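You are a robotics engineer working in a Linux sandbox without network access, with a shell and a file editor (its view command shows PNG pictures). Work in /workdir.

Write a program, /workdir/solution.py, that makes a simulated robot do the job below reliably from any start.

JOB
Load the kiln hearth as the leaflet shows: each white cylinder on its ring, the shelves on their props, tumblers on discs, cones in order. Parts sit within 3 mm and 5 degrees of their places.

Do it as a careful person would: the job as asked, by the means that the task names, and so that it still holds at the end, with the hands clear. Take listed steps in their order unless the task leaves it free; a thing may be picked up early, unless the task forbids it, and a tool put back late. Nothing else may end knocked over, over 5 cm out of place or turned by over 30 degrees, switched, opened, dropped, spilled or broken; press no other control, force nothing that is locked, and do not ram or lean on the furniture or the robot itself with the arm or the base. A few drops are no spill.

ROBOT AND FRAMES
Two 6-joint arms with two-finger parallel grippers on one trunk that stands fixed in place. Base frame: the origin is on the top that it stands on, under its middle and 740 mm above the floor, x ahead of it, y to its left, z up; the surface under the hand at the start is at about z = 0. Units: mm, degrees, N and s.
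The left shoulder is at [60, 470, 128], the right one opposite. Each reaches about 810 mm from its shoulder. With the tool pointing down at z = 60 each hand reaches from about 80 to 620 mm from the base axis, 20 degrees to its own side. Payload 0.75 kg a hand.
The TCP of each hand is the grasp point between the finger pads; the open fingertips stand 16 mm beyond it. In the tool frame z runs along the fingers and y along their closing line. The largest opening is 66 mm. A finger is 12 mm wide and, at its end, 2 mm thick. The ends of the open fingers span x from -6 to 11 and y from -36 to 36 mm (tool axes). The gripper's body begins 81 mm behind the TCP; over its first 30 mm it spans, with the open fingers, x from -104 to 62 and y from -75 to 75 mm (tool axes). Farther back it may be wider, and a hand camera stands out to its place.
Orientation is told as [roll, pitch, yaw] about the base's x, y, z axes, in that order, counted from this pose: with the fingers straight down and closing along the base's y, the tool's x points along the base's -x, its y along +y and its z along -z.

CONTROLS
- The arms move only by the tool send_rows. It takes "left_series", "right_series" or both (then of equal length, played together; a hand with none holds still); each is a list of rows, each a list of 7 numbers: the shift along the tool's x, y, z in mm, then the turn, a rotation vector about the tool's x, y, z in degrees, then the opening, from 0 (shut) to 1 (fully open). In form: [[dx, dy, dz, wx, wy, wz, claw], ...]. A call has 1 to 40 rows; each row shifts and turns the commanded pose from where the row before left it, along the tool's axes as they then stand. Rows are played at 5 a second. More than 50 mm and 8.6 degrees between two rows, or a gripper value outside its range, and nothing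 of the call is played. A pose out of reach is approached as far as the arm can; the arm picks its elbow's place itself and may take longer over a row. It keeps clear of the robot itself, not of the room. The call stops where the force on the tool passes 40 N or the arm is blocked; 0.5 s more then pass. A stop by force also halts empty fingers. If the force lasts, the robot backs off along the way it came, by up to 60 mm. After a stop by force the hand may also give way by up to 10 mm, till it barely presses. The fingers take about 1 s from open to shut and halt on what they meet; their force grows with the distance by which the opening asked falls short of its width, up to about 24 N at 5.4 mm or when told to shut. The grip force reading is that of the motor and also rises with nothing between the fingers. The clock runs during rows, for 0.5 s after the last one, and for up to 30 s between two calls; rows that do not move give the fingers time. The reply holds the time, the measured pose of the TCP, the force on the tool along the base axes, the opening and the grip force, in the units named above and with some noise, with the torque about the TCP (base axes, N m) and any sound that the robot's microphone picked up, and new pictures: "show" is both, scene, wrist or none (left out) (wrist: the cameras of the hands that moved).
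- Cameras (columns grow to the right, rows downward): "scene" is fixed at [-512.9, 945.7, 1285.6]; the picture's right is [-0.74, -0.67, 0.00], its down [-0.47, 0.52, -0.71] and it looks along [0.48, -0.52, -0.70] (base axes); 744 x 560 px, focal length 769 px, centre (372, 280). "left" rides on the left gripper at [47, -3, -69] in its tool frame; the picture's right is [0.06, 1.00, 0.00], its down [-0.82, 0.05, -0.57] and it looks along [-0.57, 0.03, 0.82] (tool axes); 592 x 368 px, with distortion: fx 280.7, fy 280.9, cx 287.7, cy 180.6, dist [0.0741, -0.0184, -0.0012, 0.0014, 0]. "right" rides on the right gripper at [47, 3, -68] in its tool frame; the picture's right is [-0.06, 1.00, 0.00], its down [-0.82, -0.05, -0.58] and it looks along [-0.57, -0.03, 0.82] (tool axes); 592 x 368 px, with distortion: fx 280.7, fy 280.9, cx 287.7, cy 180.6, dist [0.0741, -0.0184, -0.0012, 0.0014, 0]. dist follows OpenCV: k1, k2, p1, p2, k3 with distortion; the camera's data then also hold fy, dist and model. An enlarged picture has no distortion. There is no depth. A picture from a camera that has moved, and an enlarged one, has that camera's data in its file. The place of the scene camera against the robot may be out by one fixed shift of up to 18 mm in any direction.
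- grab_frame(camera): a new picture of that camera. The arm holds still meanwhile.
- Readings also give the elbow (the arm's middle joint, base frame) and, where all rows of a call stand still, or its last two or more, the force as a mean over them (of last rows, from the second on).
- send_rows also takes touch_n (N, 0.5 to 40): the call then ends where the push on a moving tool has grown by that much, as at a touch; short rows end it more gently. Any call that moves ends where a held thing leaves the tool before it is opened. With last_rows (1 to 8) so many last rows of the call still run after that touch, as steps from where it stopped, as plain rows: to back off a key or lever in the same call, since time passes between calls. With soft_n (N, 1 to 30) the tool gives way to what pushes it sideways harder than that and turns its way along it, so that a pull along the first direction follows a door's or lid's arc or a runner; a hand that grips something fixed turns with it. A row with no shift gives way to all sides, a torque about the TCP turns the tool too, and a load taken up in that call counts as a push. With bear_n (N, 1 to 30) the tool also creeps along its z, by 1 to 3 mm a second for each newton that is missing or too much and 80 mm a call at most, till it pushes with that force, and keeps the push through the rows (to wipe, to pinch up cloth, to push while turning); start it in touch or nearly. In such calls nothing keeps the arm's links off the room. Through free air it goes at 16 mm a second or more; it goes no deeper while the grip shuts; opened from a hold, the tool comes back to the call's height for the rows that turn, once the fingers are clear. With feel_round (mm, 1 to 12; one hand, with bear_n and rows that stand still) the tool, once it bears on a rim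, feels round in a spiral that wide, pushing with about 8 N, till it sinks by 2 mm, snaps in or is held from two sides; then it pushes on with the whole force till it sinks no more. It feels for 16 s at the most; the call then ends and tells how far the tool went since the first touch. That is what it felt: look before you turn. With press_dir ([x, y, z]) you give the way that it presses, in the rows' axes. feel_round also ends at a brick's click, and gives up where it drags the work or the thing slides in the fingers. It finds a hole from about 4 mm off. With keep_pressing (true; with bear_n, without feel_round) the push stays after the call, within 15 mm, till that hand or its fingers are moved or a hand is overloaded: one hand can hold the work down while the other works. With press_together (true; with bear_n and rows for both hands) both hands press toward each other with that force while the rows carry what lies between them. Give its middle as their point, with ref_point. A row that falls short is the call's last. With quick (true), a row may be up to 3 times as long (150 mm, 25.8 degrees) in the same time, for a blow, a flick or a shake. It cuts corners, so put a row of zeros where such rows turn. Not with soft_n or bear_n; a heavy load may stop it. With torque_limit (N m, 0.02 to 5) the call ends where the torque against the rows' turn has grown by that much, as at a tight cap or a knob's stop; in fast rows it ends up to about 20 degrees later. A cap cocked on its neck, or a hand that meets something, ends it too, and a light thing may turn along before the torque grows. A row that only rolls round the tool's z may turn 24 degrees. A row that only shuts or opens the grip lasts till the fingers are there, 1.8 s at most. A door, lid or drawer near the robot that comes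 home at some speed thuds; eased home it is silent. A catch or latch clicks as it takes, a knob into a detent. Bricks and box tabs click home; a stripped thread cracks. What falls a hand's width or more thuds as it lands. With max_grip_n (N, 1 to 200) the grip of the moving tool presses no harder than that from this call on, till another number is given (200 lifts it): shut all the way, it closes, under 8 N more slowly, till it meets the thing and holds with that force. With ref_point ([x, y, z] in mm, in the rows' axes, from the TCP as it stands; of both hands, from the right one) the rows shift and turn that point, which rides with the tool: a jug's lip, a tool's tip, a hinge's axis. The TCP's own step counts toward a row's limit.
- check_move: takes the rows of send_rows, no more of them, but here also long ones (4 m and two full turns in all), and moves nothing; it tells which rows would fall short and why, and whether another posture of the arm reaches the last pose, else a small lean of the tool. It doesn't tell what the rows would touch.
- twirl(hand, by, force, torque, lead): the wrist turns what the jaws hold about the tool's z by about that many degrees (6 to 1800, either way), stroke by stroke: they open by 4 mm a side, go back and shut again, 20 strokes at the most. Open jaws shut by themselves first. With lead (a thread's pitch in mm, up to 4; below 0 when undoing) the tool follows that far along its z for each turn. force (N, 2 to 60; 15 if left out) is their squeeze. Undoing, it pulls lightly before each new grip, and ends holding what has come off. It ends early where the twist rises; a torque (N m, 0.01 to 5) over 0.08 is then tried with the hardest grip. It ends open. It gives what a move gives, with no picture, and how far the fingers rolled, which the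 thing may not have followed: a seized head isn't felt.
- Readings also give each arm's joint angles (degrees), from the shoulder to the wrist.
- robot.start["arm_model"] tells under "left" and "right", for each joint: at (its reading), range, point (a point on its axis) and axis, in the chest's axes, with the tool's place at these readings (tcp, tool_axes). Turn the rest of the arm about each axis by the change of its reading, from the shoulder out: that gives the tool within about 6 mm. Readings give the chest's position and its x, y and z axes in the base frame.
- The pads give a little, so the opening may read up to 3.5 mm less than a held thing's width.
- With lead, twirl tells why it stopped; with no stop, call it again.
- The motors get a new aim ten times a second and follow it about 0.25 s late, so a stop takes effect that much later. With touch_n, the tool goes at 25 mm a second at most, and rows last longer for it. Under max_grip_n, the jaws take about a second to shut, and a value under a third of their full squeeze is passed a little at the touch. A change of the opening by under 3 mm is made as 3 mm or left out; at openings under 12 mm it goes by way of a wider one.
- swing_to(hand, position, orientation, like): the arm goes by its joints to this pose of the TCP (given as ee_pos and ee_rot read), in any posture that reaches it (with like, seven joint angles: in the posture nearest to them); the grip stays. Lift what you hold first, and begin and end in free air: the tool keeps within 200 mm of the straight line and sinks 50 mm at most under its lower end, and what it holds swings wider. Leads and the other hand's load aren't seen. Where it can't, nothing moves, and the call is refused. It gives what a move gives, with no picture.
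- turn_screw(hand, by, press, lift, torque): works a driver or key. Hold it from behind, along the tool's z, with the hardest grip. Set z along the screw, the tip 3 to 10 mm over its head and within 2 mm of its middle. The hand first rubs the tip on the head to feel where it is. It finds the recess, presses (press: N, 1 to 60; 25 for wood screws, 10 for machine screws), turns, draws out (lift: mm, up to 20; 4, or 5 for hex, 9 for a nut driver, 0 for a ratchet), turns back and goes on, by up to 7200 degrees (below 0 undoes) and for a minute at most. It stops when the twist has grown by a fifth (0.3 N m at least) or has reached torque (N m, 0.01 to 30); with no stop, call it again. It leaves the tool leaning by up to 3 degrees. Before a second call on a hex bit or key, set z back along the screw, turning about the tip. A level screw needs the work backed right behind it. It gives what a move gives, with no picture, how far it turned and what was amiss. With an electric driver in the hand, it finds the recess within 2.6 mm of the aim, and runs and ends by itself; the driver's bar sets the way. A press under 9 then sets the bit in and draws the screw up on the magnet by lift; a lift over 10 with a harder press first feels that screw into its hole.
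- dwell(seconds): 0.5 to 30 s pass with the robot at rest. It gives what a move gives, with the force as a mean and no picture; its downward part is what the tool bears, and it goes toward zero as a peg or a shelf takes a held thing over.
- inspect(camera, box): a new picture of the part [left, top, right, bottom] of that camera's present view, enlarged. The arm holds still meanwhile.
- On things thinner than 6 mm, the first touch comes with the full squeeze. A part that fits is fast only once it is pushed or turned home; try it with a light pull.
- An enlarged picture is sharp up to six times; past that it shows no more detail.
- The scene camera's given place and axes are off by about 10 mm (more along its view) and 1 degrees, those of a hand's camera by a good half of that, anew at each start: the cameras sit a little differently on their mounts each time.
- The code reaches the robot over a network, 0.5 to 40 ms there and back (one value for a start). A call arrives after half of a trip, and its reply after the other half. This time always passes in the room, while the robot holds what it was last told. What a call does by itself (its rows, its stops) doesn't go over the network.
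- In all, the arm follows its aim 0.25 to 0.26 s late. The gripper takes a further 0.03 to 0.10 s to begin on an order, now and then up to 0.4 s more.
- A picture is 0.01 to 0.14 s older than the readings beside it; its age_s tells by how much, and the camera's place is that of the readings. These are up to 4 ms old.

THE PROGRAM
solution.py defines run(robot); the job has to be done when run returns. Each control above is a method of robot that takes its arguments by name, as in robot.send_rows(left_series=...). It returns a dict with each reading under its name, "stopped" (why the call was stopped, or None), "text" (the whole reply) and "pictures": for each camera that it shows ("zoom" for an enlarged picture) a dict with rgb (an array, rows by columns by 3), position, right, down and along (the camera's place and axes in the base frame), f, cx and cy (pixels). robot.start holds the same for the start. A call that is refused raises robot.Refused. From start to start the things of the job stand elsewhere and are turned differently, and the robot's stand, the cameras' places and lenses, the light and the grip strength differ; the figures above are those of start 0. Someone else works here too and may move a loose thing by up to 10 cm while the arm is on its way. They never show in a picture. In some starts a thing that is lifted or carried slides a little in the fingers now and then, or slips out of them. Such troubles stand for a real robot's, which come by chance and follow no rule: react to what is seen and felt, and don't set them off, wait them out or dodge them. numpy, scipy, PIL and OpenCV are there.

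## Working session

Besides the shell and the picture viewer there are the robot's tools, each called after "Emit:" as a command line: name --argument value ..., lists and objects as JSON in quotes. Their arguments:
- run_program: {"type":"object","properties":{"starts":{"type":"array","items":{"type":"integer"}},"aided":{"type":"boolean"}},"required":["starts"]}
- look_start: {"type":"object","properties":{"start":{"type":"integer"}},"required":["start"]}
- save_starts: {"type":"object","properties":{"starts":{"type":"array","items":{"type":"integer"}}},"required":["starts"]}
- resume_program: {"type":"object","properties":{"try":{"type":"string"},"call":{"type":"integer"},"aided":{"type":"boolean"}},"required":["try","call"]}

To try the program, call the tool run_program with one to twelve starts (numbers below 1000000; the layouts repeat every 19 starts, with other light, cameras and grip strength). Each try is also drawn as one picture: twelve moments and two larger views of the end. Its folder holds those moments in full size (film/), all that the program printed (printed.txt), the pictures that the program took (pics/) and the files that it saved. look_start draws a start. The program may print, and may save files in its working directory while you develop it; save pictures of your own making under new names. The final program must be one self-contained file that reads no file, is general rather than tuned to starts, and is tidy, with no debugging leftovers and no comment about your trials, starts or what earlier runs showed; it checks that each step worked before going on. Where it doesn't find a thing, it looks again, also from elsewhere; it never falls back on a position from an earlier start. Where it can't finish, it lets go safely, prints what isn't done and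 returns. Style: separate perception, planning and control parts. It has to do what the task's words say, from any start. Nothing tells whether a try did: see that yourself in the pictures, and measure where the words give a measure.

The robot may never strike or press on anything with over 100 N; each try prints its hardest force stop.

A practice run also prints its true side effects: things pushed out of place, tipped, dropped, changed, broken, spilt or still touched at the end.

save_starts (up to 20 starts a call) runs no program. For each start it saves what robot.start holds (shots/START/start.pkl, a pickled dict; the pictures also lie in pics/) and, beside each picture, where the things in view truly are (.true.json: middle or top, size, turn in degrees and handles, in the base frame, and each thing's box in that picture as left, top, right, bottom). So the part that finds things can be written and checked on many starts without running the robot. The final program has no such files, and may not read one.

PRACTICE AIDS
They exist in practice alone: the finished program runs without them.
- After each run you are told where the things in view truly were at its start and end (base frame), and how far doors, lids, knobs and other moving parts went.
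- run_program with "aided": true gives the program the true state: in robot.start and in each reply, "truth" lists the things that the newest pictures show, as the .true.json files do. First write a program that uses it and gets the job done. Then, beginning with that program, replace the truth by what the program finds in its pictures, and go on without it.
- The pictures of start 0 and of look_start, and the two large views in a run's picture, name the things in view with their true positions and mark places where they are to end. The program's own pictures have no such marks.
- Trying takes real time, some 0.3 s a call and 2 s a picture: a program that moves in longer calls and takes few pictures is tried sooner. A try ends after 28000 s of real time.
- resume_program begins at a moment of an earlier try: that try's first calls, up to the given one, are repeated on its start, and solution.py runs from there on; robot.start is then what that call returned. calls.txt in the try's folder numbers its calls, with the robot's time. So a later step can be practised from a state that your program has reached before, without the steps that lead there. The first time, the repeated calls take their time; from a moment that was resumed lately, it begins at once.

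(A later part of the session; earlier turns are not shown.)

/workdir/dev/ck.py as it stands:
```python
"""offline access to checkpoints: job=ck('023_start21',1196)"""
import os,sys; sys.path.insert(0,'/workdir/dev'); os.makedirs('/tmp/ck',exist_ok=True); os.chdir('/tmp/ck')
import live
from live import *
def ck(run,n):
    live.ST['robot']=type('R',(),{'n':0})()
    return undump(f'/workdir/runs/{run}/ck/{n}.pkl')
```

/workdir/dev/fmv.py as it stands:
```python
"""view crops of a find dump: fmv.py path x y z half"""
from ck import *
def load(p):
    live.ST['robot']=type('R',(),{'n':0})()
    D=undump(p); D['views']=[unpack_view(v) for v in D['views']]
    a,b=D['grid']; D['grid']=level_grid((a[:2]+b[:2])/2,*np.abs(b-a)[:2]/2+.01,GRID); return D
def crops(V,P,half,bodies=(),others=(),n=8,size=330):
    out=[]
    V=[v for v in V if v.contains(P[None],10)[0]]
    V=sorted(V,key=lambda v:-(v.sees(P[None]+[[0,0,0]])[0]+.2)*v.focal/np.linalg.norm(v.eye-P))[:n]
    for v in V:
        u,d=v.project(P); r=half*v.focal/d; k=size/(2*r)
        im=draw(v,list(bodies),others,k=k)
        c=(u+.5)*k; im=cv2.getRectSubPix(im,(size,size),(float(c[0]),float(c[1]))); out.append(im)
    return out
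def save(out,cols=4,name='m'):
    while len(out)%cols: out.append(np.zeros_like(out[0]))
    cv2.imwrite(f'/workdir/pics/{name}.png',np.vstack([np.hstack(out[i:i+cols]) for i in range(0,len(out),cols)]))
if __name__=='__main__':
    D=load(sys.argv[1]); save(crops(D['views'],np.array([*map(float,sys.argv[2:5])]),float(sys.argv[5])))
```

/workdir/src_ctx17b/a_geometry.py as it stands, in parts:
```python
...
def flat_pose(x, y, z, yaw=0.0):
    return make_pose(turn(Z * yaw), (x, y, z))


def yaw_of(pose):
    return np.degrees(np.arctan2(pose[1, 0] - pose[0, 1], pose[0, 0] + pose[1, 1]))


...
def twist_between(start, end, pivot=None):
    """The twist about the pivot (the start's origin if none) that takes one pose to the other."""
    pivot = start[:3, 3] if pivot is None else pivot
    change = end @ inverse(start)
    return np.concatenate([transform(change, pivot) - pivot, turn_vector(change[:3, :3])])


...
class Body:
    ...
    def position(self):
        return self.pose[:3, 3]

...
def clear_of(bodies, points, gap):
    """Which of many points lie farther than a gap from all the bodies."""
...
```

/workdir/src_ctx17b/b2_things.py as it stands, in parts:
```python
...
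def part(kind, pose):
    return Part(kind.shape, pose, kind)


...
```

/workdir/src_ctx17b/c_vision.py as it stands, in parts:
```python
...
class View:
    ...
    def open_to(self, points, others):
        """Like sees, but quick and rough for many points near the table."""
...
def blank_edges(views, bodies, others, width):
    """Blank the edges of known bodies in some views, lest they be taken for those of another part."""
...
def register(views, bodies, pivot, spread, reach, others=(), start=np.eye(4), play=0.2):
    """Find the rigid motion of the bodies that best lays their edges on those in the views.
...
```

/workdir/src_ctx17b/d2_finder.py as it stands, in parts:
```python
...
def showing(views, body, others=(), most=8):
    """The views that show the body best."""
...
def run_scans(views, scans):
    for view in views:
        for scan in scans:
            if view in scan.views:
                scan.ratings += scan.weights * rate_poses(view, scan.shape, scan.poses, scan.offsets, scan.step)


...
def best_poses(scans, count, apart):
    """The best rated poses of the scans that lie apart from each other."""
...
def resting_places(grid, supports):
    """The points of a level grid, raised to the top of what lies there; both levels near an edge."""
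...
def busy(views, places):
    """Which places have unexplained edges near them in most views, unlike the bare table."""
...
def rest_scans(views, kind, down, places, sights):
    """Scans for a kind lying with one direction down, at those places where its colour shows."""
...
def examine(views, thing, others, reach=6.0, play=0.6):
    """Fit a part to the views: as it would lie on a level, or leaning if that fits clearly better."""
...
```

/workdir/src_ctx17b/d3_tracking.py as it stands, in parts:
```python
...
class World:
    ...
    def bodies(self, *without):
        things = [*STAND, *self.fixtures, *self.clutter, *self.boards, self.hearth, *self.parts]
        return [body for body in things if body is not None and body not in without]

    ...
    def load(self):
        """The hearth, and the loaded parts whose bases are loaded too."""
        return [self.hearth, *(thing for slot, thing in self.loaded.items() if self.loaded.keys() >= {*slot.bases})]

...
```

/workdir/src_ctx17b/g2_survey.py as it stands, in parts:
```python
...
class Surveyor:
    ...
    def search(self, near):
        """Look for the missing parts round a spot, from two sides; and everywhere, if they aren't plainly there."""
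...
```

Emit:
save_starts --starts '[1000,1001,1002,1003,1004,1005,1006,1007,1008,1009,1010,1011,1012,1013,1014,1015,1016,1017,1018,1019]'

```text
shots/1000: start.pkl, pics/000_scene.true.json, pics/000_right.true.json, pics/000_left.true.json
shots/1001: start.pkl, pics/000_scene.true.json, pics/000_right.true.json, pics/000_left.true.json
shots/1002: start.pkl, pics/000_scene.true.json, pics/000_right.true.json, pics/000_left.true.json
shots/1003: start.pkl, pics/000_scene.true.json, pics/000_right.true.json, pics/000_left.true.json
shots/1004: start.pkl, pics/000_scene.true.json, pics/000_right.true.json, pics/000_left.true.json
shots/1005: start.pkl, pics/000_scene.true.json, pics/000_right.true.json, pics/000_left.true.json
shots/1006: start.pkl, pics/000_scene.true.json, pics/000_right.true.json, pics/000_left.true.json
shots/1007: start.pkl, pics/000_scene.true.json, pics/000_right.true.json, pics/000_left.true.json
shots/1008: start.pkl, pics/000_scene.true.json, pics/000_right.true.json, pics/000_left.true.json
shots/1009: start.pkl, pics/000_scene.true.json, pics/000_right.true.json, pics/000_left.true.json
shots/1010: start.pkl, pics/000_scene.true.json, pics/000_right.true.json, pics/000_left.true.json
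shots/1011: start.pkl, pics/000_scene.true.json, pics/000_right.true.json, pics/000_left.true.json
shots/1012: start.pkl, pics/000_scene.true.json, pics/000_right.true.json, pics/000_left.true.json
shots/1013: start.pkl, pics/000_scene.true.json, pics/000_right.true.json, pics/000_left.true.json
shots/1014: start.pkl, pics/000_scene.true.json, pics/000_right.true.json, pics/000_left.true.json
shots/1015: start.pkl, pics/000_scene.true.json, pics/000_right.true.json, pics/000_left.true.json
shots/1016: start.pkl, pics/000_scene.true.json, pics/000_right.true.json, pics/000_left.true.json
shots/1017: start.pkl, pics/000_scene.true.json, pics/000_right.true.json, pics/000_left.true.json
shots/1018: start.pkl, pics/000_scene.true.json, pics/000_right.true.json, pics/000_left.true.json
shots/1019: start.pkl, pics/000_scene.true.json, pics/000_right.true.json, pics/000_left.true.json
```

```bash
cd /workdir; ls shots | wc -l; ls shots/1000 shots/1000/pics
```

```text
99
shots/1000:
pics
start.pkl

shots/1000/pics:
000_left.json
000_left.png
000_left.true.json
000_right.json
000_right.png
000_right.true.json
000_scene.json
000_scene.png
000_scene.true.json
```

Emit:
save_starts --starts '[1020,1021,1022,1023,1024,1025,1026,1027,1028,1029,1030,1031,1032,1033,1034,1035,1036,1037,1038,1039]'

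```text
shots/1020: start.pkl, pics/000_scene.true.json, pics/000_right.true.json, pics/000_left.true.json
shots/1021: start.pkl, pics/000_scene.true.json, pics/000_right.true.json, pics/000_left.true.json
shots/1022: start.pkl, pics/000_scene.true.json, pics/000_right.true.json, pics/000_left.true.json
shots/1023: start.pkl, pics/000_scene.true.json, pics/000_right.true.json, pics/000_left.true.json
shots/1024: start.pkl, pics/000_scene.true.json, pics/000_right.true.json, pics/000_left.true.json
shots/1025: start.pkl, pics/000_scene.true.json, pics/000_right.true.json, pics/000_left.true.json
shots/1026: start.pkl, pics/000_scene.true.json, pics/000_right.true.json, pics/000_left.true.json
shots/1027: start.pkl, pics/000_scene.true.json, pics/000_right.true.json, pics/000_left.true.json
shots/1028: start.pkl, pics/000_scene.true.json, pics/000_right.true.json, pics/000_left.true.json
shots/1029: start.pkl, pics/000_scene.true.json, pics/000_right.true.json, pics/000_left.true.json
shots/1030: start.pkl, pics/000_scene.true.json, pics/000_right.true.json, pics/000_left.true.json
shots/1031: start.pkl, pics/000_scene.true.json, pics/000_right.true.json, pics/000_left.true.json
shots/1032: start.pkl, pics/000_scene.true.json, pics/000_right.true.json, pics/000_left.true.json
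shots/1033: start.pkl, pics/000_scene.true.json, pics/000_right.true.json, pics/000_left.true.json
shots/1034: start.pkl, pics/000_scene.true.json, pics/000_right.true.json, pics/000_left.true.json
shots/1035: start.pkl, pics/000_scene.true.json, pics/000_right.true.json, pics/000_left.true.json
shots/1036: start.pkl, pics/000_scene.true.json, pics/000_right.true.json, pics/000_left.true.json
shots/1037: start.pkl, pics/000_scene.true.json, pics/000_right.true.json, pics/000_left.true.json
shots/1038: start.pkl, pics/000_scene.true.json, pics/000_right.true.json, pics/000_left.true.json
shots/1039: start.pkl, pics/000_scene.true.json, pics/000_right.true.json, pics/000_left.true.json
```

Emit:
save_starts --starts '[1040,1041,1042,1043,1044,1045,1046,1047,1048,1049,1050,1051,1052,1053,1054,1055,1056,1057,1058,1059]'

```text
shots/1040: start.pkl, pics/000_scene.true.json, pics/000_right.true.json, pics/000_left.true.json
shots/1041: start.pkl, pics/000_scene.true.json, pics/000_right.true.json, pics/000_left.true.json
shots/1042: start.pkl, pics/000_scene.true.json, pics/000_right.true.json, pics/000_left.true.json
shots/1043: start.pkl, pics/000_scene.true.json, pics/000_right.true.json, pics/000_left.true.json
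shots/1044: start.pkl, pics/000_scene.true.json, pics/000_right.true.json, pics/000_left.true.json
shots/1045: start.pkl, pics/000_scene.true.json, pics/000_right.true.json, pics/000_left.true.json
shots/1046: start.pkl, pics/000_scene.true.json, pics/000_right.true.json, pics/000_left.true.json
shots/1047: start.pkl, pics/000_scene.true.json, pics/000_right.true.json, pics/000_left.true.json
shots/1048: start.pkl, pics/000_scene.true.json, pics/000_right.true.json, pics/000_left.true.json
shots/1049: start.pkl, pics/000_scene.true.json, pics/000_right.true.json, pics/000_left.true.json
shots/1050: start.pkl, pics/000_scene.true.json, pics/000_right.true.json, pics/000_left.true.json
shots/1051: start.pkl, pics/000_scene.true.json, pics/000_right.true.json, pics/000_left.true.json
shots/1052: start.pkl, pics/000_scene.true.json, pics/000_right.true.json, pics/000_left.true.json
shots/1053: start.pkl, pics/000_scene.true.json, pics/000_right.true.json, pics/000_left.true.json
shots/1054: start.pkl, pics/000_scene.true.json, pics/000_right.true.json, pics/000_left.true.json
shots/1055: start.pkl, pics/000_scene.true.json, pics/000_right.true.json, pics/000_left.true.json
shots/1056: start.pkl, pics/000_scene.true.json, pics/000_right.true.json, pics/000_left.true.json
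shots/1057: start.pkl, pics/000_scene.true.json, pics/000_right.true.json, pics/000_left.true.json
shots/1058: start.pkl, pics/000_scene.true.json, pics/000_right.true.json, pics/000_left.true.json
shots/1059: start.pkl, pics/000_scene.true.json, pics/000_right.true.json, pics/000_left.true.json
```

Emit:
save_starts --starts '[1060,1061,1062,1063,1064,1065,1066,1067,1068,1069,1070,1071,1072,1073,1074,1075,1076,1077,1078,1079]'

```text
shots/1060: start.pkl, pics/000_scene.true.json, pics/000_right.true.json, pics/000_left.true.json
shots/1061: start.pkl, pics/000_scene.true.json, pics/000_right.true.json, pics/000_left.true.json
shots/1062: start.pkl, pics/000_scene.true.json, pics/000_right.true.json, pics/000_left.true.json
shots/1063: start.pkl, pics/000_scene.true.json, pics/000_right.true.json, pics/000_left.true.json
shots/1064: start.pkl, pics/000_scene.true.json, pics/000_right.true.json, pics/000_left.true.json
shots/1065: start.pkl, pics/000_scene.true.json, pics/000_right.true.json, pics/000_left.true.json
shots/1066: start.pkl, pics/000_scene.true.json, pics/000_right.true.json, pics/000_left.true.json
shots/1067: start.pkl, pics/000_scene.true.json, pics/000_right.true.json, pics/000_left.true.json
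shots/1068: start.pkl, pics/000_scene.true.json, pics/000_right.true.json, pics/000_left.true.json
shots/1069: start.pkl, pics/000_scene.true.json, pics/000_right.true.json, pics/000_left.true.json
shots/1070: start.pkl, pics/000_scene.true.json, pics/000_right.true.json, pics/000_left.true.json
shots/1071: start.pkl, pics/000_scene.true.json, pics/000_right.true.json, pics/000_left.true.json
shots/1072: start.pkl, pics/000_scene.true.json, pics/000_right.true.json, pics/000_left.true.json
shots/1073: start.pkl, pics/000_scene.true.json, pics/000_right.true.json, pics/000_left.true.json
shots/1074: start.pkl, pics/000_scene.true.json, pics/000_right.true.json, pics/000_left.true.json
shots/1075: start.pkl, pics/000_scene.true.json, pics/000_right.true.json, pics/000_left.true.json
shots/1076: start.pkl, pics/000_scene.true.json, pics/000_right.true.json, pics/000_left.true.json
shots/1077: start.pkl, pics/000_scene.true.json, pics/000_right.true.json, pics/000_left.true.json
shots/1078: start.pkl, pics/000_scene.true.json, pics/000_right.true.json, pics/000_left.true.json
shots/1079: start.pkl, pics/000_scene.true.json, pics/000_right.true.json, pics/000_left.true.json
```

Emit:
save_starts --starts '[1080,1081,1082,1083,1084,1085,1086,1087,1088,1089,1090,1091,1092,1093,1094,1095,1096,1097,1098,1099]'

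```text
shots/1080: start.pkl, pics/000_scene.true.json, pics/000_right.true.json, pics/000_left.true.json
shots/1081: start.pkl, pics/000_scene.true.json, pics/000_right.true.json, pics/000_left.true.json
shots/1082: start.pkl, pics/000_scene.true.json, pics/000_right.true.json, pics/000_left.true.json
shots/1083: start.pkl, pics/000_scene.true.json, pics/000_right.true.json, pics/000_left.true.json
shots/1084: start.pkl, pics/000_scene.true.json, pics/000_right.true.json, pics/000_left.true.json
shots/1085: start.pkl, pics/000_scene.true.json, pics/000_right.true.json, pics/000_left.true.json
shots/1086: start.pkl, pics/000_scene.true.json, pics/000_right.true.json, pics/000_left.true.json
shots/1087: start.pkl, pics/000_scene.true.json, pics/000_right.true.json, pics/000_left.true.json
shots/1088: start.pkl, pics/000_scene.true.json, pics/000_right.true.json, pics/000_left.true.json
shots/1089: start.pkl, pics/000_scene.true.json, pics/000_right.true.json, pics/000_left.true.json
shots/1090: start.pkl, pics/000_scene.true.json, pics/000_right.true.json, pics/000_left.true.json
shots/1091: start.pkl, pics/000_scene.true.json, pics/000_right.true.json, pics/000_left.true.json
shots/1092: start.pkl, pics/000_scene.true.json, pics/000_right.true.json, pics/000_left.true.json
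shots/1093: start.pkl, pics/000_scene.true.json, pics/000_right.true.json, pics/000_left.true.json
shots/1094: start.pkl, pics/000_scene.true.json, pics/000_right.true.json, pics/000_left.true.json
shots/1095: start.pkl, pics/000_scene.true.json, pics/000_right.true.json, pics/000_left.true.json
shots/1096: start.pkl, pics/000_scene.true.json, pics/000_right.true.json, pics/000_left.true.json
shots/1097: start.pkl, pics/000_scene.true.json, pics/000_right.true.json, pics/000_left.true.json
shots/1098: start.pkl, pics/000_scene.true.json, pics/000_right.true.json, pics/000_left.true.json
shots/1099: start.pkl, pics/000_scene.true.json, pics/000_right.true.json, pics/000_left.true.json
```

```bash
cd /workdir; cat > dev/cams.py <<'EOF'
import glob,json,numpy as np,re
S={}
for f in glob.glob('/workdir/runs/*/pics/000_scene.json')+glob.glob('/workdir/shots/*/pics/000_scene.json')+glob.glob('/workdir/shots/*/pics/*scene.json'):
    m=re.search(r'start(\d+)/|shots/(\d+)/',f); n=int(m.group(1) or m.group(2)); S[n]=json.load(open(f))
out=[]
for n,j in S.items():
    p=np.array(j['position'])-[350,0,0]; d=np.linalg.norm(p)
    out.append((np.degrees(np.arcsin(p[2]/d)),np.degrees(np.arctan2(p[1],p[0])),d,j['f'],n,n%19))
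out.sort()
print(len(out))
for o in out[:14]: print('elev %.0f az %.0f dist %.0f f %.0f start %d layout %d'%o)
print('far'); 
for o in sorted(out,key=lambda o:-o[2]/o[3])[:6]: print('elev %.0f az %.0f dist %.0f f %.0f start %d layout %d'%o)
print('az')
for o in sorted(out,key=lambda o:abs(o[1]))[:4]: print('elev %.0f az %.0f dist %.0f f %.0f start %d layout %d'%o)
print('near'); 
for o in sorted(out,key=lambda o:o[2])[:4]: print('elev %.0f az %.0f dist %.0f f %.0f start %d layout %d'%o)
EOF
python dev/cams.py
```

```text
203
elev 18 az 119 dist 2327 f 769 start 385 layout 5
elev 19 az 106 dist 1074 f 757 start 1098 layout 15
elev 19 az 108 dist 1500 f 769 start 1055 layout 10
elev 21 az 127 dist 1080 f 769 start 395 layout 15
elev 25 az 124 dist 2259 f 769 start 1053 layout 8
elev 27 az 110 dist 1101 f 714 start 366 layout 5
elev 27 az 112 dist 1010 f 769 start 1042 layout 16
elev 30 az 140 dist 1049 f 758 start 318 layout 14
elev 34 az 113 dist 2266 f 769 start 1051 layout 6
elev 34 az 141 dist 1004 f 691 start 1068 layout 4
elev 34 az 138 dist 1944 f 769 start 18 layout 18
elev 35 az 138 dist 1825 f 769 start 301 layout 16
elev 35 az 130 dist 2227 f 769 start 313 layout 9
elev 35 az 114 dist 1769 f 769 start 1089 layout 6
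far
elev 38 az 117 dist 2428 f 769 start 322 layout 18
elev 36 az 115 dist 2383 f 769 start 1022 layout 15
elev 18 az 119 dist 2327 f 769 start 385 layout 5
elev 39 az 140 dist 2319 f 769 start 383 layout 3
elev 42 az 118 dist 2314 f 769 start 1059 layout 14
elev 42 az 119 dist 2312 f 769 start 1085 layout 2
az
elev 19 az 106 dist 1074 f 757 start 1098 layout 15
elev 19 az 108 dist 1500 f 769 start 1055 layout 10
elev 27 az 110 dist 1101 f 714 start 366 layout 5
elev 45 az 112 dist 1151 f 495 start 357 layout 15
near
elev 57 az -179 dist 758 f 299 start 325 layout 2
elev 34 az 141 dist 1004 f 691 start 1068 layout 4
elev 27 az 112 dist 1010 f 769 start 1042 layout 16
elev 53 az 118 dist 1040 f 497 start 1058 layout 13
```

```bash
cd /workdir; python - <<'EOF'
import cv2,numpy as np
ims=[cv2.imread(f'shots/{n}/pics/000_scene.png') for n in (1098,1055,1053,1042)]
cv2.imwrite('pics/m.png',np.vstack([np.hstack(ims[:2]),np.hstack(ims[2:])]))
EOF
grep -v "^\[[0-9]*\]    \|check\|found\|^left\|^right\|^chest" runs/056_start395/log.txt | cut -c1-200 | grep -v CHECKP | head -90
```

```text
[27] left sightings 10 [0.44 0.53 0.57 0.43 0.14 0.23 0.43 0.32 0.32 0.14]
[48] right sightings 10 [1.11 0.2  0.16 0.15 1.1  0.18 0.11 0.7  0.5  0.18]
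[51] hearth in scene moved [ 0.   -0.01  0.07  0.   -0.   -0.  ]
[117] fixtures [357.37 327.05] 0.3 0.44; [ 359.46 -262.9 ] 0.1 0.63; [519.32  35.98] 0.1 0.59; [336.1   29.18] 0.2 0.44; hearth [339.12  44.36   0.  ]
[208] narrow cylinder: narrow cylinder at [ 632.02 -398.33   30.  ] by right tilt 20 skew 0 cost 2.6 final True to [296.28  84.52  76.  ]
[263] RESULT narrow cylinder 0.1 mm 0.0 deg
[263] wide cylinder: wide cylinder at [ 640.3  -288.29   24.  ] by right tilt 20 skew 0 cost 2.8 final True to [382.12  44.19  70.  ]
[301] RESULT wide cylinder 0.5 mm 0.0 deg
[301] medium cylinder: medium cylinder at [ 420.71 -334.71   36.  ] by right tilt 10 skew 0 cost 1.3 final True to [295.99  10.52  73.  ]
[346] RESULT medium cylinder 0.8 mm 0.0 deg
[346] rear right prop: prop at [259.44 256.34  46.5 ] by left tilt 30 skew 0 cost 3.5 final True to [381.77 -49.81  78.5 ]
[387] RESULT rear right prop 0.6 mm 0.2 deg
[387] front right prop: prop at [157.04 282.05  37.5 ] by left tilt 20 skew 0 cost 2.5 final True to [295.77 -49.48  78.5 ]
[423] RESULT front right prop 0.7 mm 0.2 deg
[423] rear left prop: prop at [290.36 447.87  46.5 ] by left tilt 10 skew 0 cost 1.2 final True to [382.48 138.19  78.5 ]
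[463] RESULT rear left prop 1.0 mm 0.1 deg
[463] front left prop: prop at [224.44 517.53  37.5 ] by left tilt 10 skew 0 cost 1.4 final True to [296.48 138.52  78.5 ]
[497] RESULT front left prop 0.8 mm 0.0 deg
[509] rear shelf: shelf at [458.63 328.05  22.  ] by left tilt 10 skew 0 cost 1.5 final True to [382.12  44.19 121.  ]
[556] RESULT rear shelf 1.5 mm 0.2 deg
[556] front shelf: shelf at [534.07 -64.7   30.99] by left tilt 30 skew 0 cost 64.1 final False to [ 534.07 -107.7    30.99]
[560] TROUBLE there is no room for that grasp on the shelf
[573] front shelf: shelf at [538.43 -73.67  32.05] by right tilt 30 skew 0 cost 69.6 final False to [538.43 -20.67  32.05]
[575] TROUBLE the shelf is not where it should be
[576] LOST the shelf is not where it should be
[698] front shelf: shelf at [369.68 327.16  22.  ] by left tilt 0 skew 0 cost 1.2 final True to [296.12  44.52 121.  ]
[734] RESULT front shelf 3.1 mm 0.5 deg
[734] front shelf: shelf at [296.5   41.42 121.  ] by left tilt 0 skew 0 cost 1.2 final True to [296.12  44.52 121.  ]
[772] RESULT front shelf 3.2 mm 0.0 deg
[772] front shelf: shelf at [296.12  41.34 121.  ] by left tilt 0 skew 0 cost 1.2 final True to [296.12  44.52 121.  ]
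[802] RESULT front shelf 3.1 mm 0.3 deg
[802] front shelf: shelf at [297.01  41.56 121.  ] by left tilt 0 skew 0 cost 1.2 final True to [296.12  44.52 121.  ]
[841] RESULT front shelf 3.2 mm 0.5 deg
[841] front shelf: shelf at [296.7   41.38 121.  ] by left tilt 0 skew 0 cost 1.2 final True to [296.12  44.52 121.  ]
[880] RESULT front shelf 3.1 mm 0.3 deg
[880] front shelf: shelf at [296.8  41.5 121. ] by left tilt 0 skew 0 cost 1.2 final True to [296.12  44.52 121.  ]
[921] RESULT front shelf 2.4 mm 0.5 deg
[933] left disc: disc at [ 522.05 -480.26    4.  ] by right tilt 40 skew 0 cost 7.9 final True to [382.23  99.89 130.  ]
[974] RESULT left disc 1.8 mm 0.0 deg
[974] right disc: disc at [  81.13 -187.95    4.  ] by right tilt 30 skew 0 cost 6.6 final True to [381.79 -10.1  130.  ]
[1014] RESULT right disc 1.5 mm 0.0 deg
[1014] green tumbler: green tumbler at [ 282.21 -150.26   35.  ] by right tilt 40 skew 0 cost 5.4 final True to [381.85  99.94 160.  ]
[1069] RESULT green tumbler 1.7 mm 0.0 deg
[1069] blue tumbler: blue tumbler at [ 381.57 -260.     35.  ] by right tilt 20 skew 0 cost 2.3 final True to [381.99 -10.04 160.  ]
[1117] RESULT blue tumbler 1.0 mm 0.0 deg
[1117] plaque: plaque at [ 303.32 -290.02   16.  ] by right tilt 30 skew 0 cost 3.8 final True to [296.77  83.75 133.  ]
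[1167] RESULT plaque 3.7 mm 0.2 deg
[1167] plaque: plaque at [298.12  82.07 133.  ] by left tilt 0 skew 0 cost 1.6 final True to [296.77  83.75 133.  ]
[1205] RESULT plaque 2.0 mm 0.0 deg
[1205] tile: tile at [ 191.53 -331.56   38.87] by right tilt 3 skew 0 cost 1.7 final True to [296.44 -21.25 161.  ]
[1244] RESULT tile 1.6 mm 0.5 deg
[1257] yellow cone: yellow cone at [ 348.08 -389.3    39.  ] by right tilt 40 skew 0 cost 8.8 final True to [296.59 116.87 161.  ]
[1301] RESULT yellow cone 0.3 mm 0.5 deg
[1301] pink cone: pink cone at [ 352.24 -475.99   30.  ] by right tilt 30 skew 0 cost 3.3 final True to [296.69  82.73 160.89]
[1344] RESULT pink cone 0.5 mm 0.7 deg
[1344] purple cone: purple cone at [489.02 -95.79  30.  ] by right tilt 20 skew 0 cost 7.2 final True to [296.36  48.87 160.9 ]
[1394] RESULT purple cone 0.5 mm 0.0 deg
[1419] FAULT plaque 0.93
[1419] plaque: plaque at [297.09  82.49 133.  ] by left tilt 0 skew 0 cost 3.6 final True to [296.3  83.9 133. ]
[1449] RESULT plaque 2.0 mm 0.1 deg
[1461] END 18 t=1690 cpu=587 mem=308
```

View /workdir/pics/m.png

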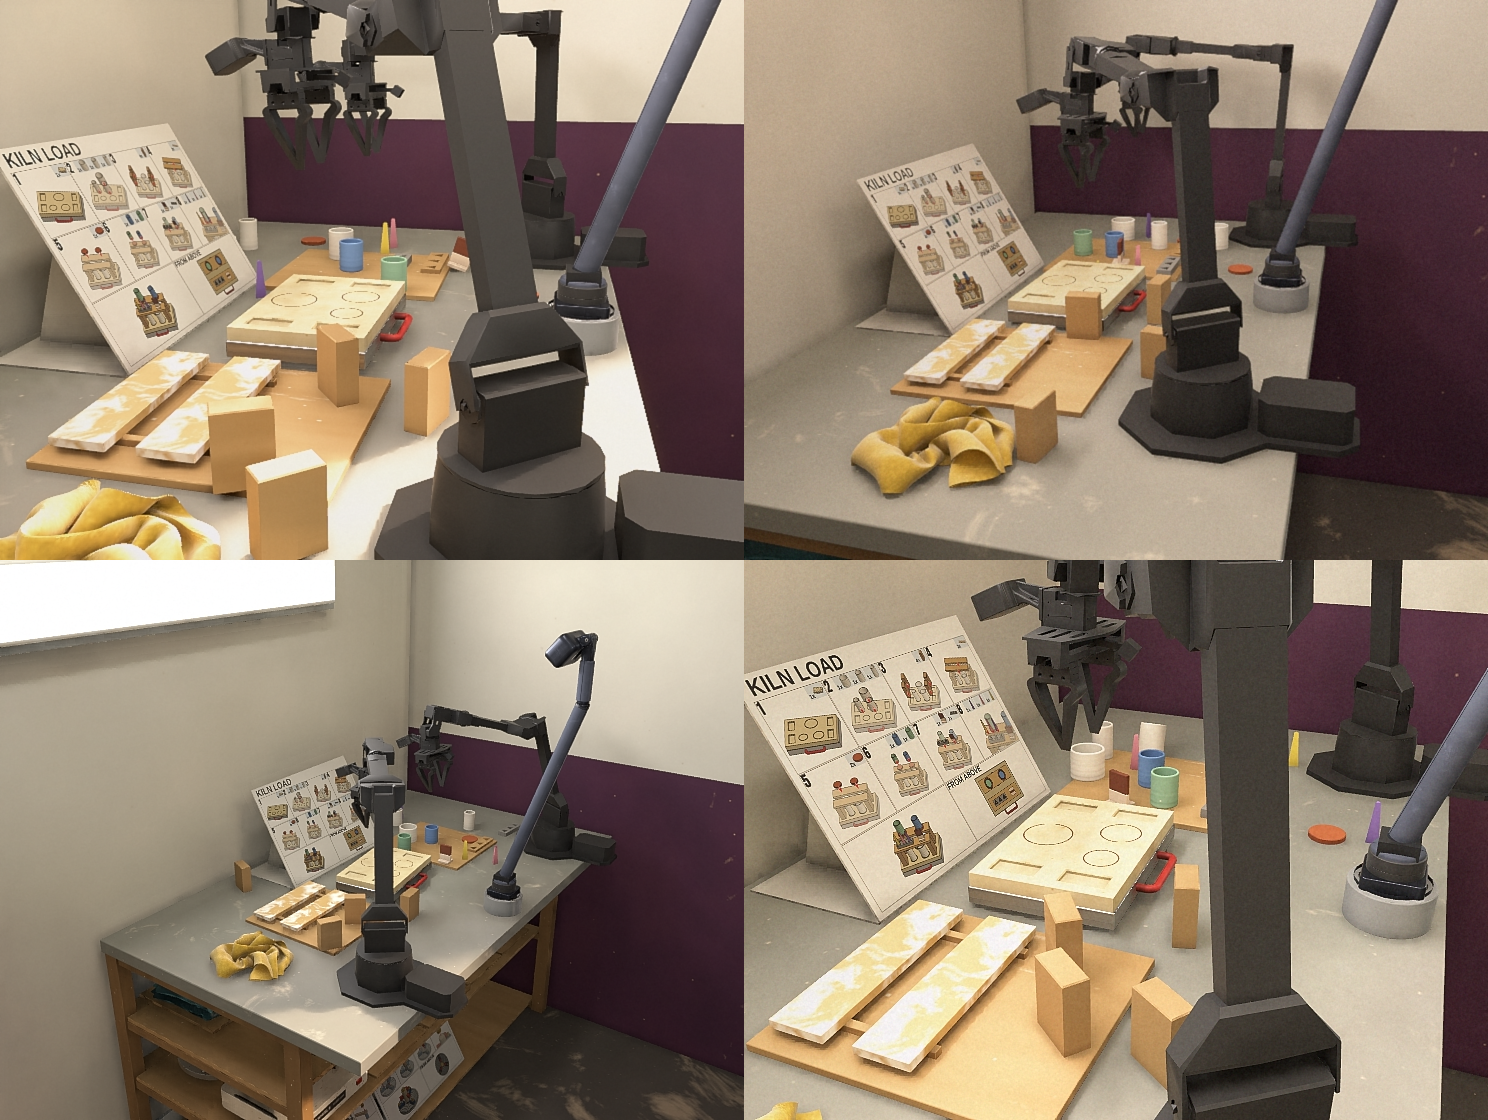

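```bash
cd /workdir; grep "found\|fixtures" runs/056_start395/log.txt | cut -c1-160; awk -F'[][]' '$2>=698 && $2<=772' runs/056_start395/log.txt | cut -c1-190 | grep -v "near \|settled"
```

```text
[117] fixtures [357.37 327.05] 0.3 0.44; [ 359.46 -262.9 ] 0.1 0.63; [519.32  35.98] 0.1 0.59; [336.1   29.18] 0.2 0.44; hearth [339.12  44.36   0.  ]
[117]   found shelf [458.63 328.05  21.96] tilt 0 sup 0.84 col 0.78
[117]   found blue tumbler [ 381.57 -260.     35.47] tilt 0 sup 0.78 col 0.87
[117]   found green tumbler [ 282.21 -150.26   35.57] tilt 0 sup 0.83 col 0.69
[117]   found tile [ 191.53 -331.56   39.3 ] tilt 17 sup 0.77 col 0.93
[117]   found purple cone [489.02 -95.79  29.94] tilt 0 sup 0.86 col 0.87
[117]   found yellow cone [ 348.11 -389.26   39.71] tilt 0 sup 0.84 col 0.90
[117]   found pink cone [ 352.24 -475.99   31.01] tilt 1 sup 0.78 col 0.78
[117]   found disc [  81.13 -187.95    3.5 ] tilt 0 sup 0.87 col 0.97
[117]   found prop [290.36 447.87  45.72] tilt 0 sup 0.80 col 0.94
[117]   found medium cylinder [ 420.71 -334.71   36.77] tilt 0 sup 0.84 col 0.85
[117]   found prop [224.89 518.33  36.7 ] tilt 0 sup 0.84 col 0.97
[117]   found wide cylinder [ 640.78 -287.71   24.5 ] tilt 0 sup 0.82 col 0.93
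[117]   found narrow cylinder [ 632.02 -398.33   30.95] tilt 0 sup 0.79 col 0.95
[117]   found prop [157.15 282.5   37.02] tilt 0 sup 0.71 col 0.97
[117]   found disc [ 521.46 -479.01    4.21] tilt 2 sup 0.75 col 0.95
[117]   found plaque [ 302.69 -290.4    16.27] tilt 0 sup 0.82 col 0.87
[117]   found shelf [530.84 -60.98  31.13] tilt 60 sup 0.59 col 0.71
[117]   found prop [260.03 256.69  45.98] tilt 0 sup 0.63 col 0.85
[208]   found prop [259.44 256.34  45.81] tilt 1 sup 0.68 col 0.92
[208]   found shelf [534.07 -64.7   29.48] tilt 60 sup 0.53 col 0.72
[595]   found shelf [570.22  49.32 115.21] tilt 61 sup 0.52 col 0.76
[686]   found shelf [369.68 327.16  21.48] tilt 0 sup 0.77 col 0.78
[698]   check narrow cylinder 0.09 sup 0.71/179
[698]   check wide cylinder 0.29 sup 0.56/75
[698]   check medium cylinder 0.25 sup 0.80/215
[698]   check rear right prop 0.11 sup 0.73/96
[698]   check front right prop 0.27 sup 0.72/249
[698]   check rear left prop 0.36 sup 0.88/68
[698]   check front left prop 0.22 sup 0.75/215
[698]   check rear shelf 0.50 sup 0.73/492
[698] CHECKPOINT t=826 cpu=518 mem=308
[698] front shelf: shelf at [369.68 327.16  22.  ] by left tilt 0 skew 0 cost 1.2 final True to [296.12  44.52 121.  ]
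[700]    sight [-0.46  0.97  2.14 -0.02 -0.    0.31] sup 0.96 ev 108
[702]    sight [-0.47  0.33 -0.37  0.01 -0.01  0.  ] sup 0.97 ev 112
[707]    sight [ 0.1   0.15 -0.94  0.01  0.04 -0.02] sup 0.89 ev 102
[708]    at grasp [-0.33  0.3  -0.54  0.07 -0.06  0.31]
[709]    gap 57.5 of 58.0 [-0.33  0.4  -0.54  0.07 -0.06  0.31]
[710]    closed [-0.12 -0.28  0.18  0.02  0.08 -0.02] sup 0.88 ev 100
[712]    held steady 0.82/93 moved 0.83/94 [ 0.57 -0.    0.01 -0.13 -0.11 -0.02] 
[714]    held steady 0.85/97 moved 0.86/97 [ 0.6   0.07 -0.1  -0.02 -0.04  0.01] 
[717]    drift [-1.57  0.28  0.82  0.11 -0.2  -0.03] sup 0.84 ev 91 scene [-0.03  0.21  0.26] 0.67/308
[717]    held steady 0.86/98 moved 0.87/98 [ 0.6   0.05 -0.09 -0.06 -0.07  0.02] 
[717]    afar [-0.49 -0.36 -0.51 -0.32 -0.15 -0.1 ] 0.78/68
[721]    drift [ 0.69 -0.85 -0.52 -0.06  0.07  0.09] sup 0.74 ev 180 scene [-0.27  0.68  0.42] 0.69/332
[721]    held steady 0.56/63 moved 0.87/97 [ 1.51  0.49 -0.57  0.07  0.12 -0.09] TAKEN
[721]    afar [-0.71 -0.36 -0.86 -0.2  -0.04 -0.1 ] 0.79/76
[726]    lowered [ 0.45 -0.16  3.42] [ 0.16 -0.17  1.12  0.01 -0.11 -0.08] [  6.7 -11.5   2. ]
[729]    drift [-0.06  0.08 -0.23  0.01  0.06 -0.02] sup 0.79 ev 193 scene [-0.13  0.51  0.3 ] 0.67/309
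[729]    held steady 0.42/46 moved 0.83/93 [-0.12  0.7  -0.9   0.16  0.32 -0.14] TAKEN
[729]    afar [-0.5   0.06 -0.82 -0.28 -0.14 -0.04] 0.84/80
[729]    at goal [ 0.37  0.07  0.93  0.1  -0.07  0.07]
[734]    drift [-0.99 -0.46 -0.28  0.12 -0.55  0.09] sup 0.78 ev 379 scene [-0.24  0.6   0.33] 0.68/324
[734]    sight [ 0.37 -3.1  -0.03  0.02 -0.16  0.53] sup 0.74 ev 186
[734] RESULT front shelf 3.1 mm 0.5 deg
[734] CHECKPOINT t=865 cpu=521 mem=308
[734] front shelf: shelf at [296.5   41.42 121.  ] by left tilt 0 skew 0 cost 1.2 final True to [296.12  44.52 121.  ]
[736]    sight [ 0.1   1.81  2.09 -0.02 -0.01 -0.42] sup 0.91 ev 103
[738]    sight [-0.12  0.87 -0.12  0.02 -0.01  0.05] sup 0.96 ev 110
[742]    sight [ 0.16  0.12 -0.86  0.02 -0.03  0.03] sup 0.84 ev 95
[746]    at grasp [ 0.18 -0.08  1.13  0.02  0.11 -0.39]
[747]    gap 57.5 of 58.0 [ 0.17 -0.07  2.23  0.13  0.12 -0.3 ]
[748]    closed [-0.01 -0.62 -0.28 -0.    0.01  0.04] sup 0.86 ev 98
[750]    held steady 0.88/100 moved 0.89/101 [-0.17  0.06 -0.05 -0.05  0.06  0.04] 
[753]    drift [-1.17 -0.2   0.4   0.04 -0.05 -0.16] sup 0.87 ev 88 scene [-0.1   0.33  0.29] 0.69/314
[753]    held steady 0.88/99 moved 0.89/100 [-0.09  0.06 -0.04  0.02  0.05  0.04] 
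[753]    afar [-0.6  -0.88 -0.88 -0.24 -0.09 -0.14] 0.79/73
[757]    drift [ 0.42 -0.46 -0.22  0.05 -0.1   0.19] sup 0.74 ev 184 scene [-0.25  0.64  0.39] 0.71/332
[757]    held steady 0.57/64 moved 0.83/93 [ 1.42  0.55 -0.91 -0.02  0.15 -0.1 ] TAKEN
[757]    afar [-0.1   0.02 -0.32  0.08 -0.34  0.03] 0.63/59
[764]    lowered [-0.49  0.66  2.71] [-0.24  0.34  0.99  0.16 -0.09 -0.29] [-5.5 10.4 -8. ]
[767]    drift [-0.04 -0.02  0.23  0.04  0.08  0.07] sup 0.73 ev 184 scene [-0.17  0.56  0.33] 0.68/316
[767]    held steady 0.53/60 moved 0.86/97 [-0.6  -0.   -0.35  0.34 -0.21 -0.  ] TAKEN
[767]    afar [-0.56 -0.16 -0.69 -0.22 -0.05 -0.05] 0.83/82
[767]    at goal [-0.74 -0.01  0.41 -0.27  0.12 -0.37]
[772]    drift [-0.93 -0.04 -0.54  0.2  -0.49  0.06] sup 0.77 ev 371 scene [-0.23  0.61  0.33] 0.68/320
[772]    sight [-0.   -3.18 -0.3  -0.08 -0.13  0.04] sup 0.76 ev 195
[772] RESULT front shelf 3.2 mm 0.0 deg
[772] CHECKPOINT t=901 cpu=523 mem=308
[772] front shelf: shelf at [296.12  41.34 121.  ] by left tilt 0 skew 0 cost 1.2 final True to [296.12  44.52 121.  ]
```

```bash
cd /workdir/dev; ls ../runs/056_start395/fm; cat > v3.py <<'EOF'
from fmv import *
D=load('/workdir/runs/056_start395/fm/208_find.pkl'); w=D['world']; V=D['views']; known=w.bodies(*w.clutter)
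print([k.name for k in w.missing],[ (b.position.round(),np.ptp(b.corners,axis=0).round()) for b in w.clutter])
th=part(SHELF,flat_pose(369.7,327.2,22,0.3))
c=examine(V,th,known); print(c.part.position,c.fit.support,c.fit.evidence,c.likeness,c.blending)
for v in showing(V,th,known,12):
    f=register([v],[th],th.position,(3,3,1,.3,.3,1),4,known,play=.6); print(v.eye.round(),round(v.focal),f'{f.support:.2f}/{f.expected:.0f}',twist_between(np.eye(4),f.shift,th.position)[:3])
save(crops(V,th.position,150,[th],known,size=400))
places=resting_places(D['grid'],w.supports); places=places[clear_of([b for b in known if b not in w.supports],places+4*Z,0)]
near=lambda P: (np.linalg.norm(P[:,:2]-th.position[:2],axis=1)<6).sum()
print(near(places)); blank_edges(V,known,(),2.5); places=places[busy(V,places+10*Z)]; print(near(places))
sights=np.array([v.open_to(places+20*Z,[b for b in known if b.shape is LEAFLET]) for v in V])
sc=rest_scans(V,SHELF,SHELF.rests[0],places,sights); print(sum(near(s.offsets+s.poses[0,:3,3]) for s in sc))
run_scans(V,sc)
for p in best_poses(sc,10,12): print(p[:3,3],yaw_of(p))
EOF
python v3.py
```

```text
208_find.pkl
595_find.pkl
686_find.pkl
['prop', 'shelf'] [(array([0., 0., 0.]), array([170., 120.,  92.]))]
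[370.09 327.13  21.31] 0.7177318838128323 587.1046809588968 0.8138356021223918 0.0
[317. 294. 395.] 585 0.98/76 [ 0.25 -0.36  0.01]
[-236.  793.  387.] 2042 0.84/106 [-0.94  0.91  0.11]
[-236.  793.  387.] 1810 0.63/138 [-0.89  1.    0.13]
[-236.  793.  387.] 2071 0.71/95 [-0.97  0.68  0.11]
[-236.  793.  387.] 2071 0.95/95 [-1.11  0.65  0.2 ]
[-236.  793.  387.] 1823 0.61/106 [-0.58  1.05 -0.07]
[-236.  793.  387.] 1244 0.61/138 [-0.89  1.22  0.21]
[317. 294. 395.] 585 0.98/63 [0.37 0.47 0.03]
[470. 520. 361.] 585 0.60/98 [0.   0.54 0.11]
[369. 220. 365.] 585 0.99/31 [-1.15 -0.84  0.01]
[305. 332. 332.] 585 0.81/39 [-1.49 -0.13 -0.01]
[-236.  793.  387.] 2476 0.98/49 [-0.5  -0.2  -0.06]
12
12
4
[426. 360.  22.] 175.5
[432. 342.  22.] 0.0
[444. 348.  22.] 9.0
[438. 360.  22.] 175.5
[444. 336.  22.] 9.0
[450. 360.  22.] 4.5
[372. 330.  22.] 0.0
[426. 372.  22.] 175.5
[450. 324.  22.] 9.0
[456. 336.  22.] 0.0
```

View /workdir/pics/m.png

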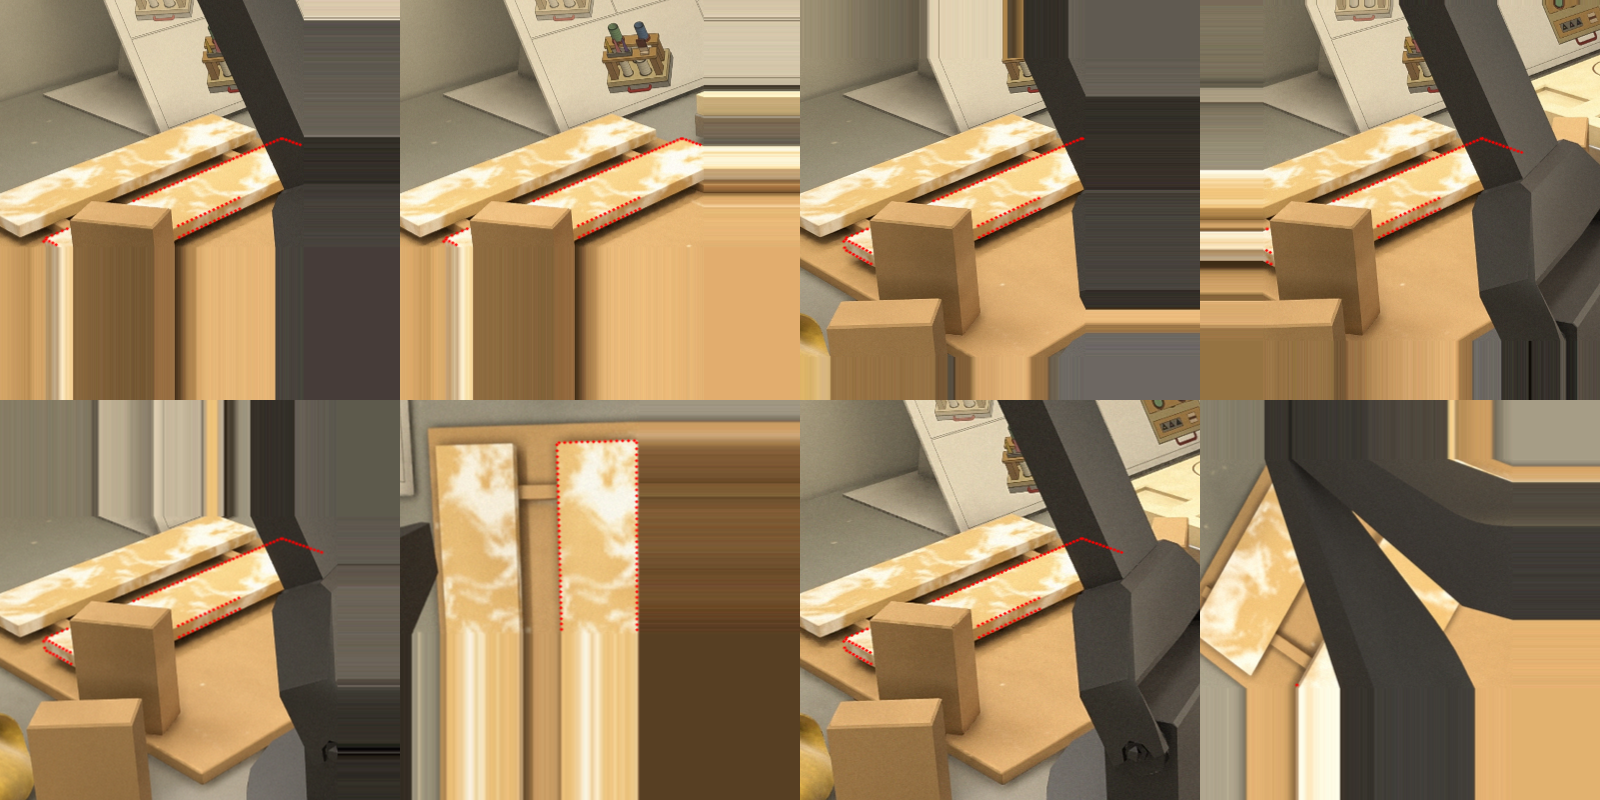

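```bash
cd /workdir; ls dev; ls data | head -50; du -sh data; ls runs/*/fm/*find.pkl | wc -l
```

```text
__pycache__
build.py
c1.py
cal.pkl
cams.py
case_stub.py
ck.py
drop_stub.py
ed.py
ev.py
ev.sh
f1.py
f2.py
f3.py
fmv.py
full_stub.py
g1.py
g2.py
g3.py
g4.py
g5.py
g6.py
getviews.py
h1.py
k1.py
kin.py
lg.sh
lib.py
live.py
m1.py
m2.py
m3.py
m4.py
mem1.py
mem2.py
mem3.py
memlib.py
mont.pyc
o1.py
p1.py
p2.py
plaq.py
plot.py
q1.py
q2.py
q3.py
q4.py
q5.py
q6.py
q7.py
r1.py
r2.py
r3.py
rec.py
replay.py
s1.py
s2.py
show.py
slips.py
snapm.py
st1.py
sum.py
t.py
t1.py
t2.py
t2_.py
t3.py
t4.py
t5.py
t6.py
t7.py
t8.py
t_maps.py
tile.py
tile2.py
truth.py
u1.py
u10.py
u11.py
u12.py
u2.py
u3.py
u4.py
u5.py
u6.py
u7.py
u8.py
u9.py
v1.py
v2.py
v3.py
v4.py
v5.py
v6.py
v7.py
v8.py
w1.py
w2.py
w3.py
w4.py
w5.py
w6.py
w7.py
w8.py
w9.py
x_wedge.py
x_wedge2.py
z1.py
z2.py
z3.py
z4.py
z5.py
z6.py
z7.py
z8.py
z9.py
crops.pkl
fingerp.npy
fingers.pkl
fm161
found0.pkl
found1.pkl
found11.pkl
found12.pkl
found13.pkl
found14.pkl
found15.pkl
found16.pkl
found2.pkl
found3.pkl
found4.pkl
found5.pkl
found6.pkl
found7.pkl
found8.pkl
found9.pkl
leaf.npy
leafbig.pkl
s0.pkl
s1.pkl
s11.pkl
s12.pkl
s13.pkl
s14.pkl
s15.pkl
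s16.pkl
s2.pkl
s3.pkl
s4.pkl
s5.pkl
s6.pkl
s7.pkl
s8.pkl
s9.pkl
724M	data
245
```

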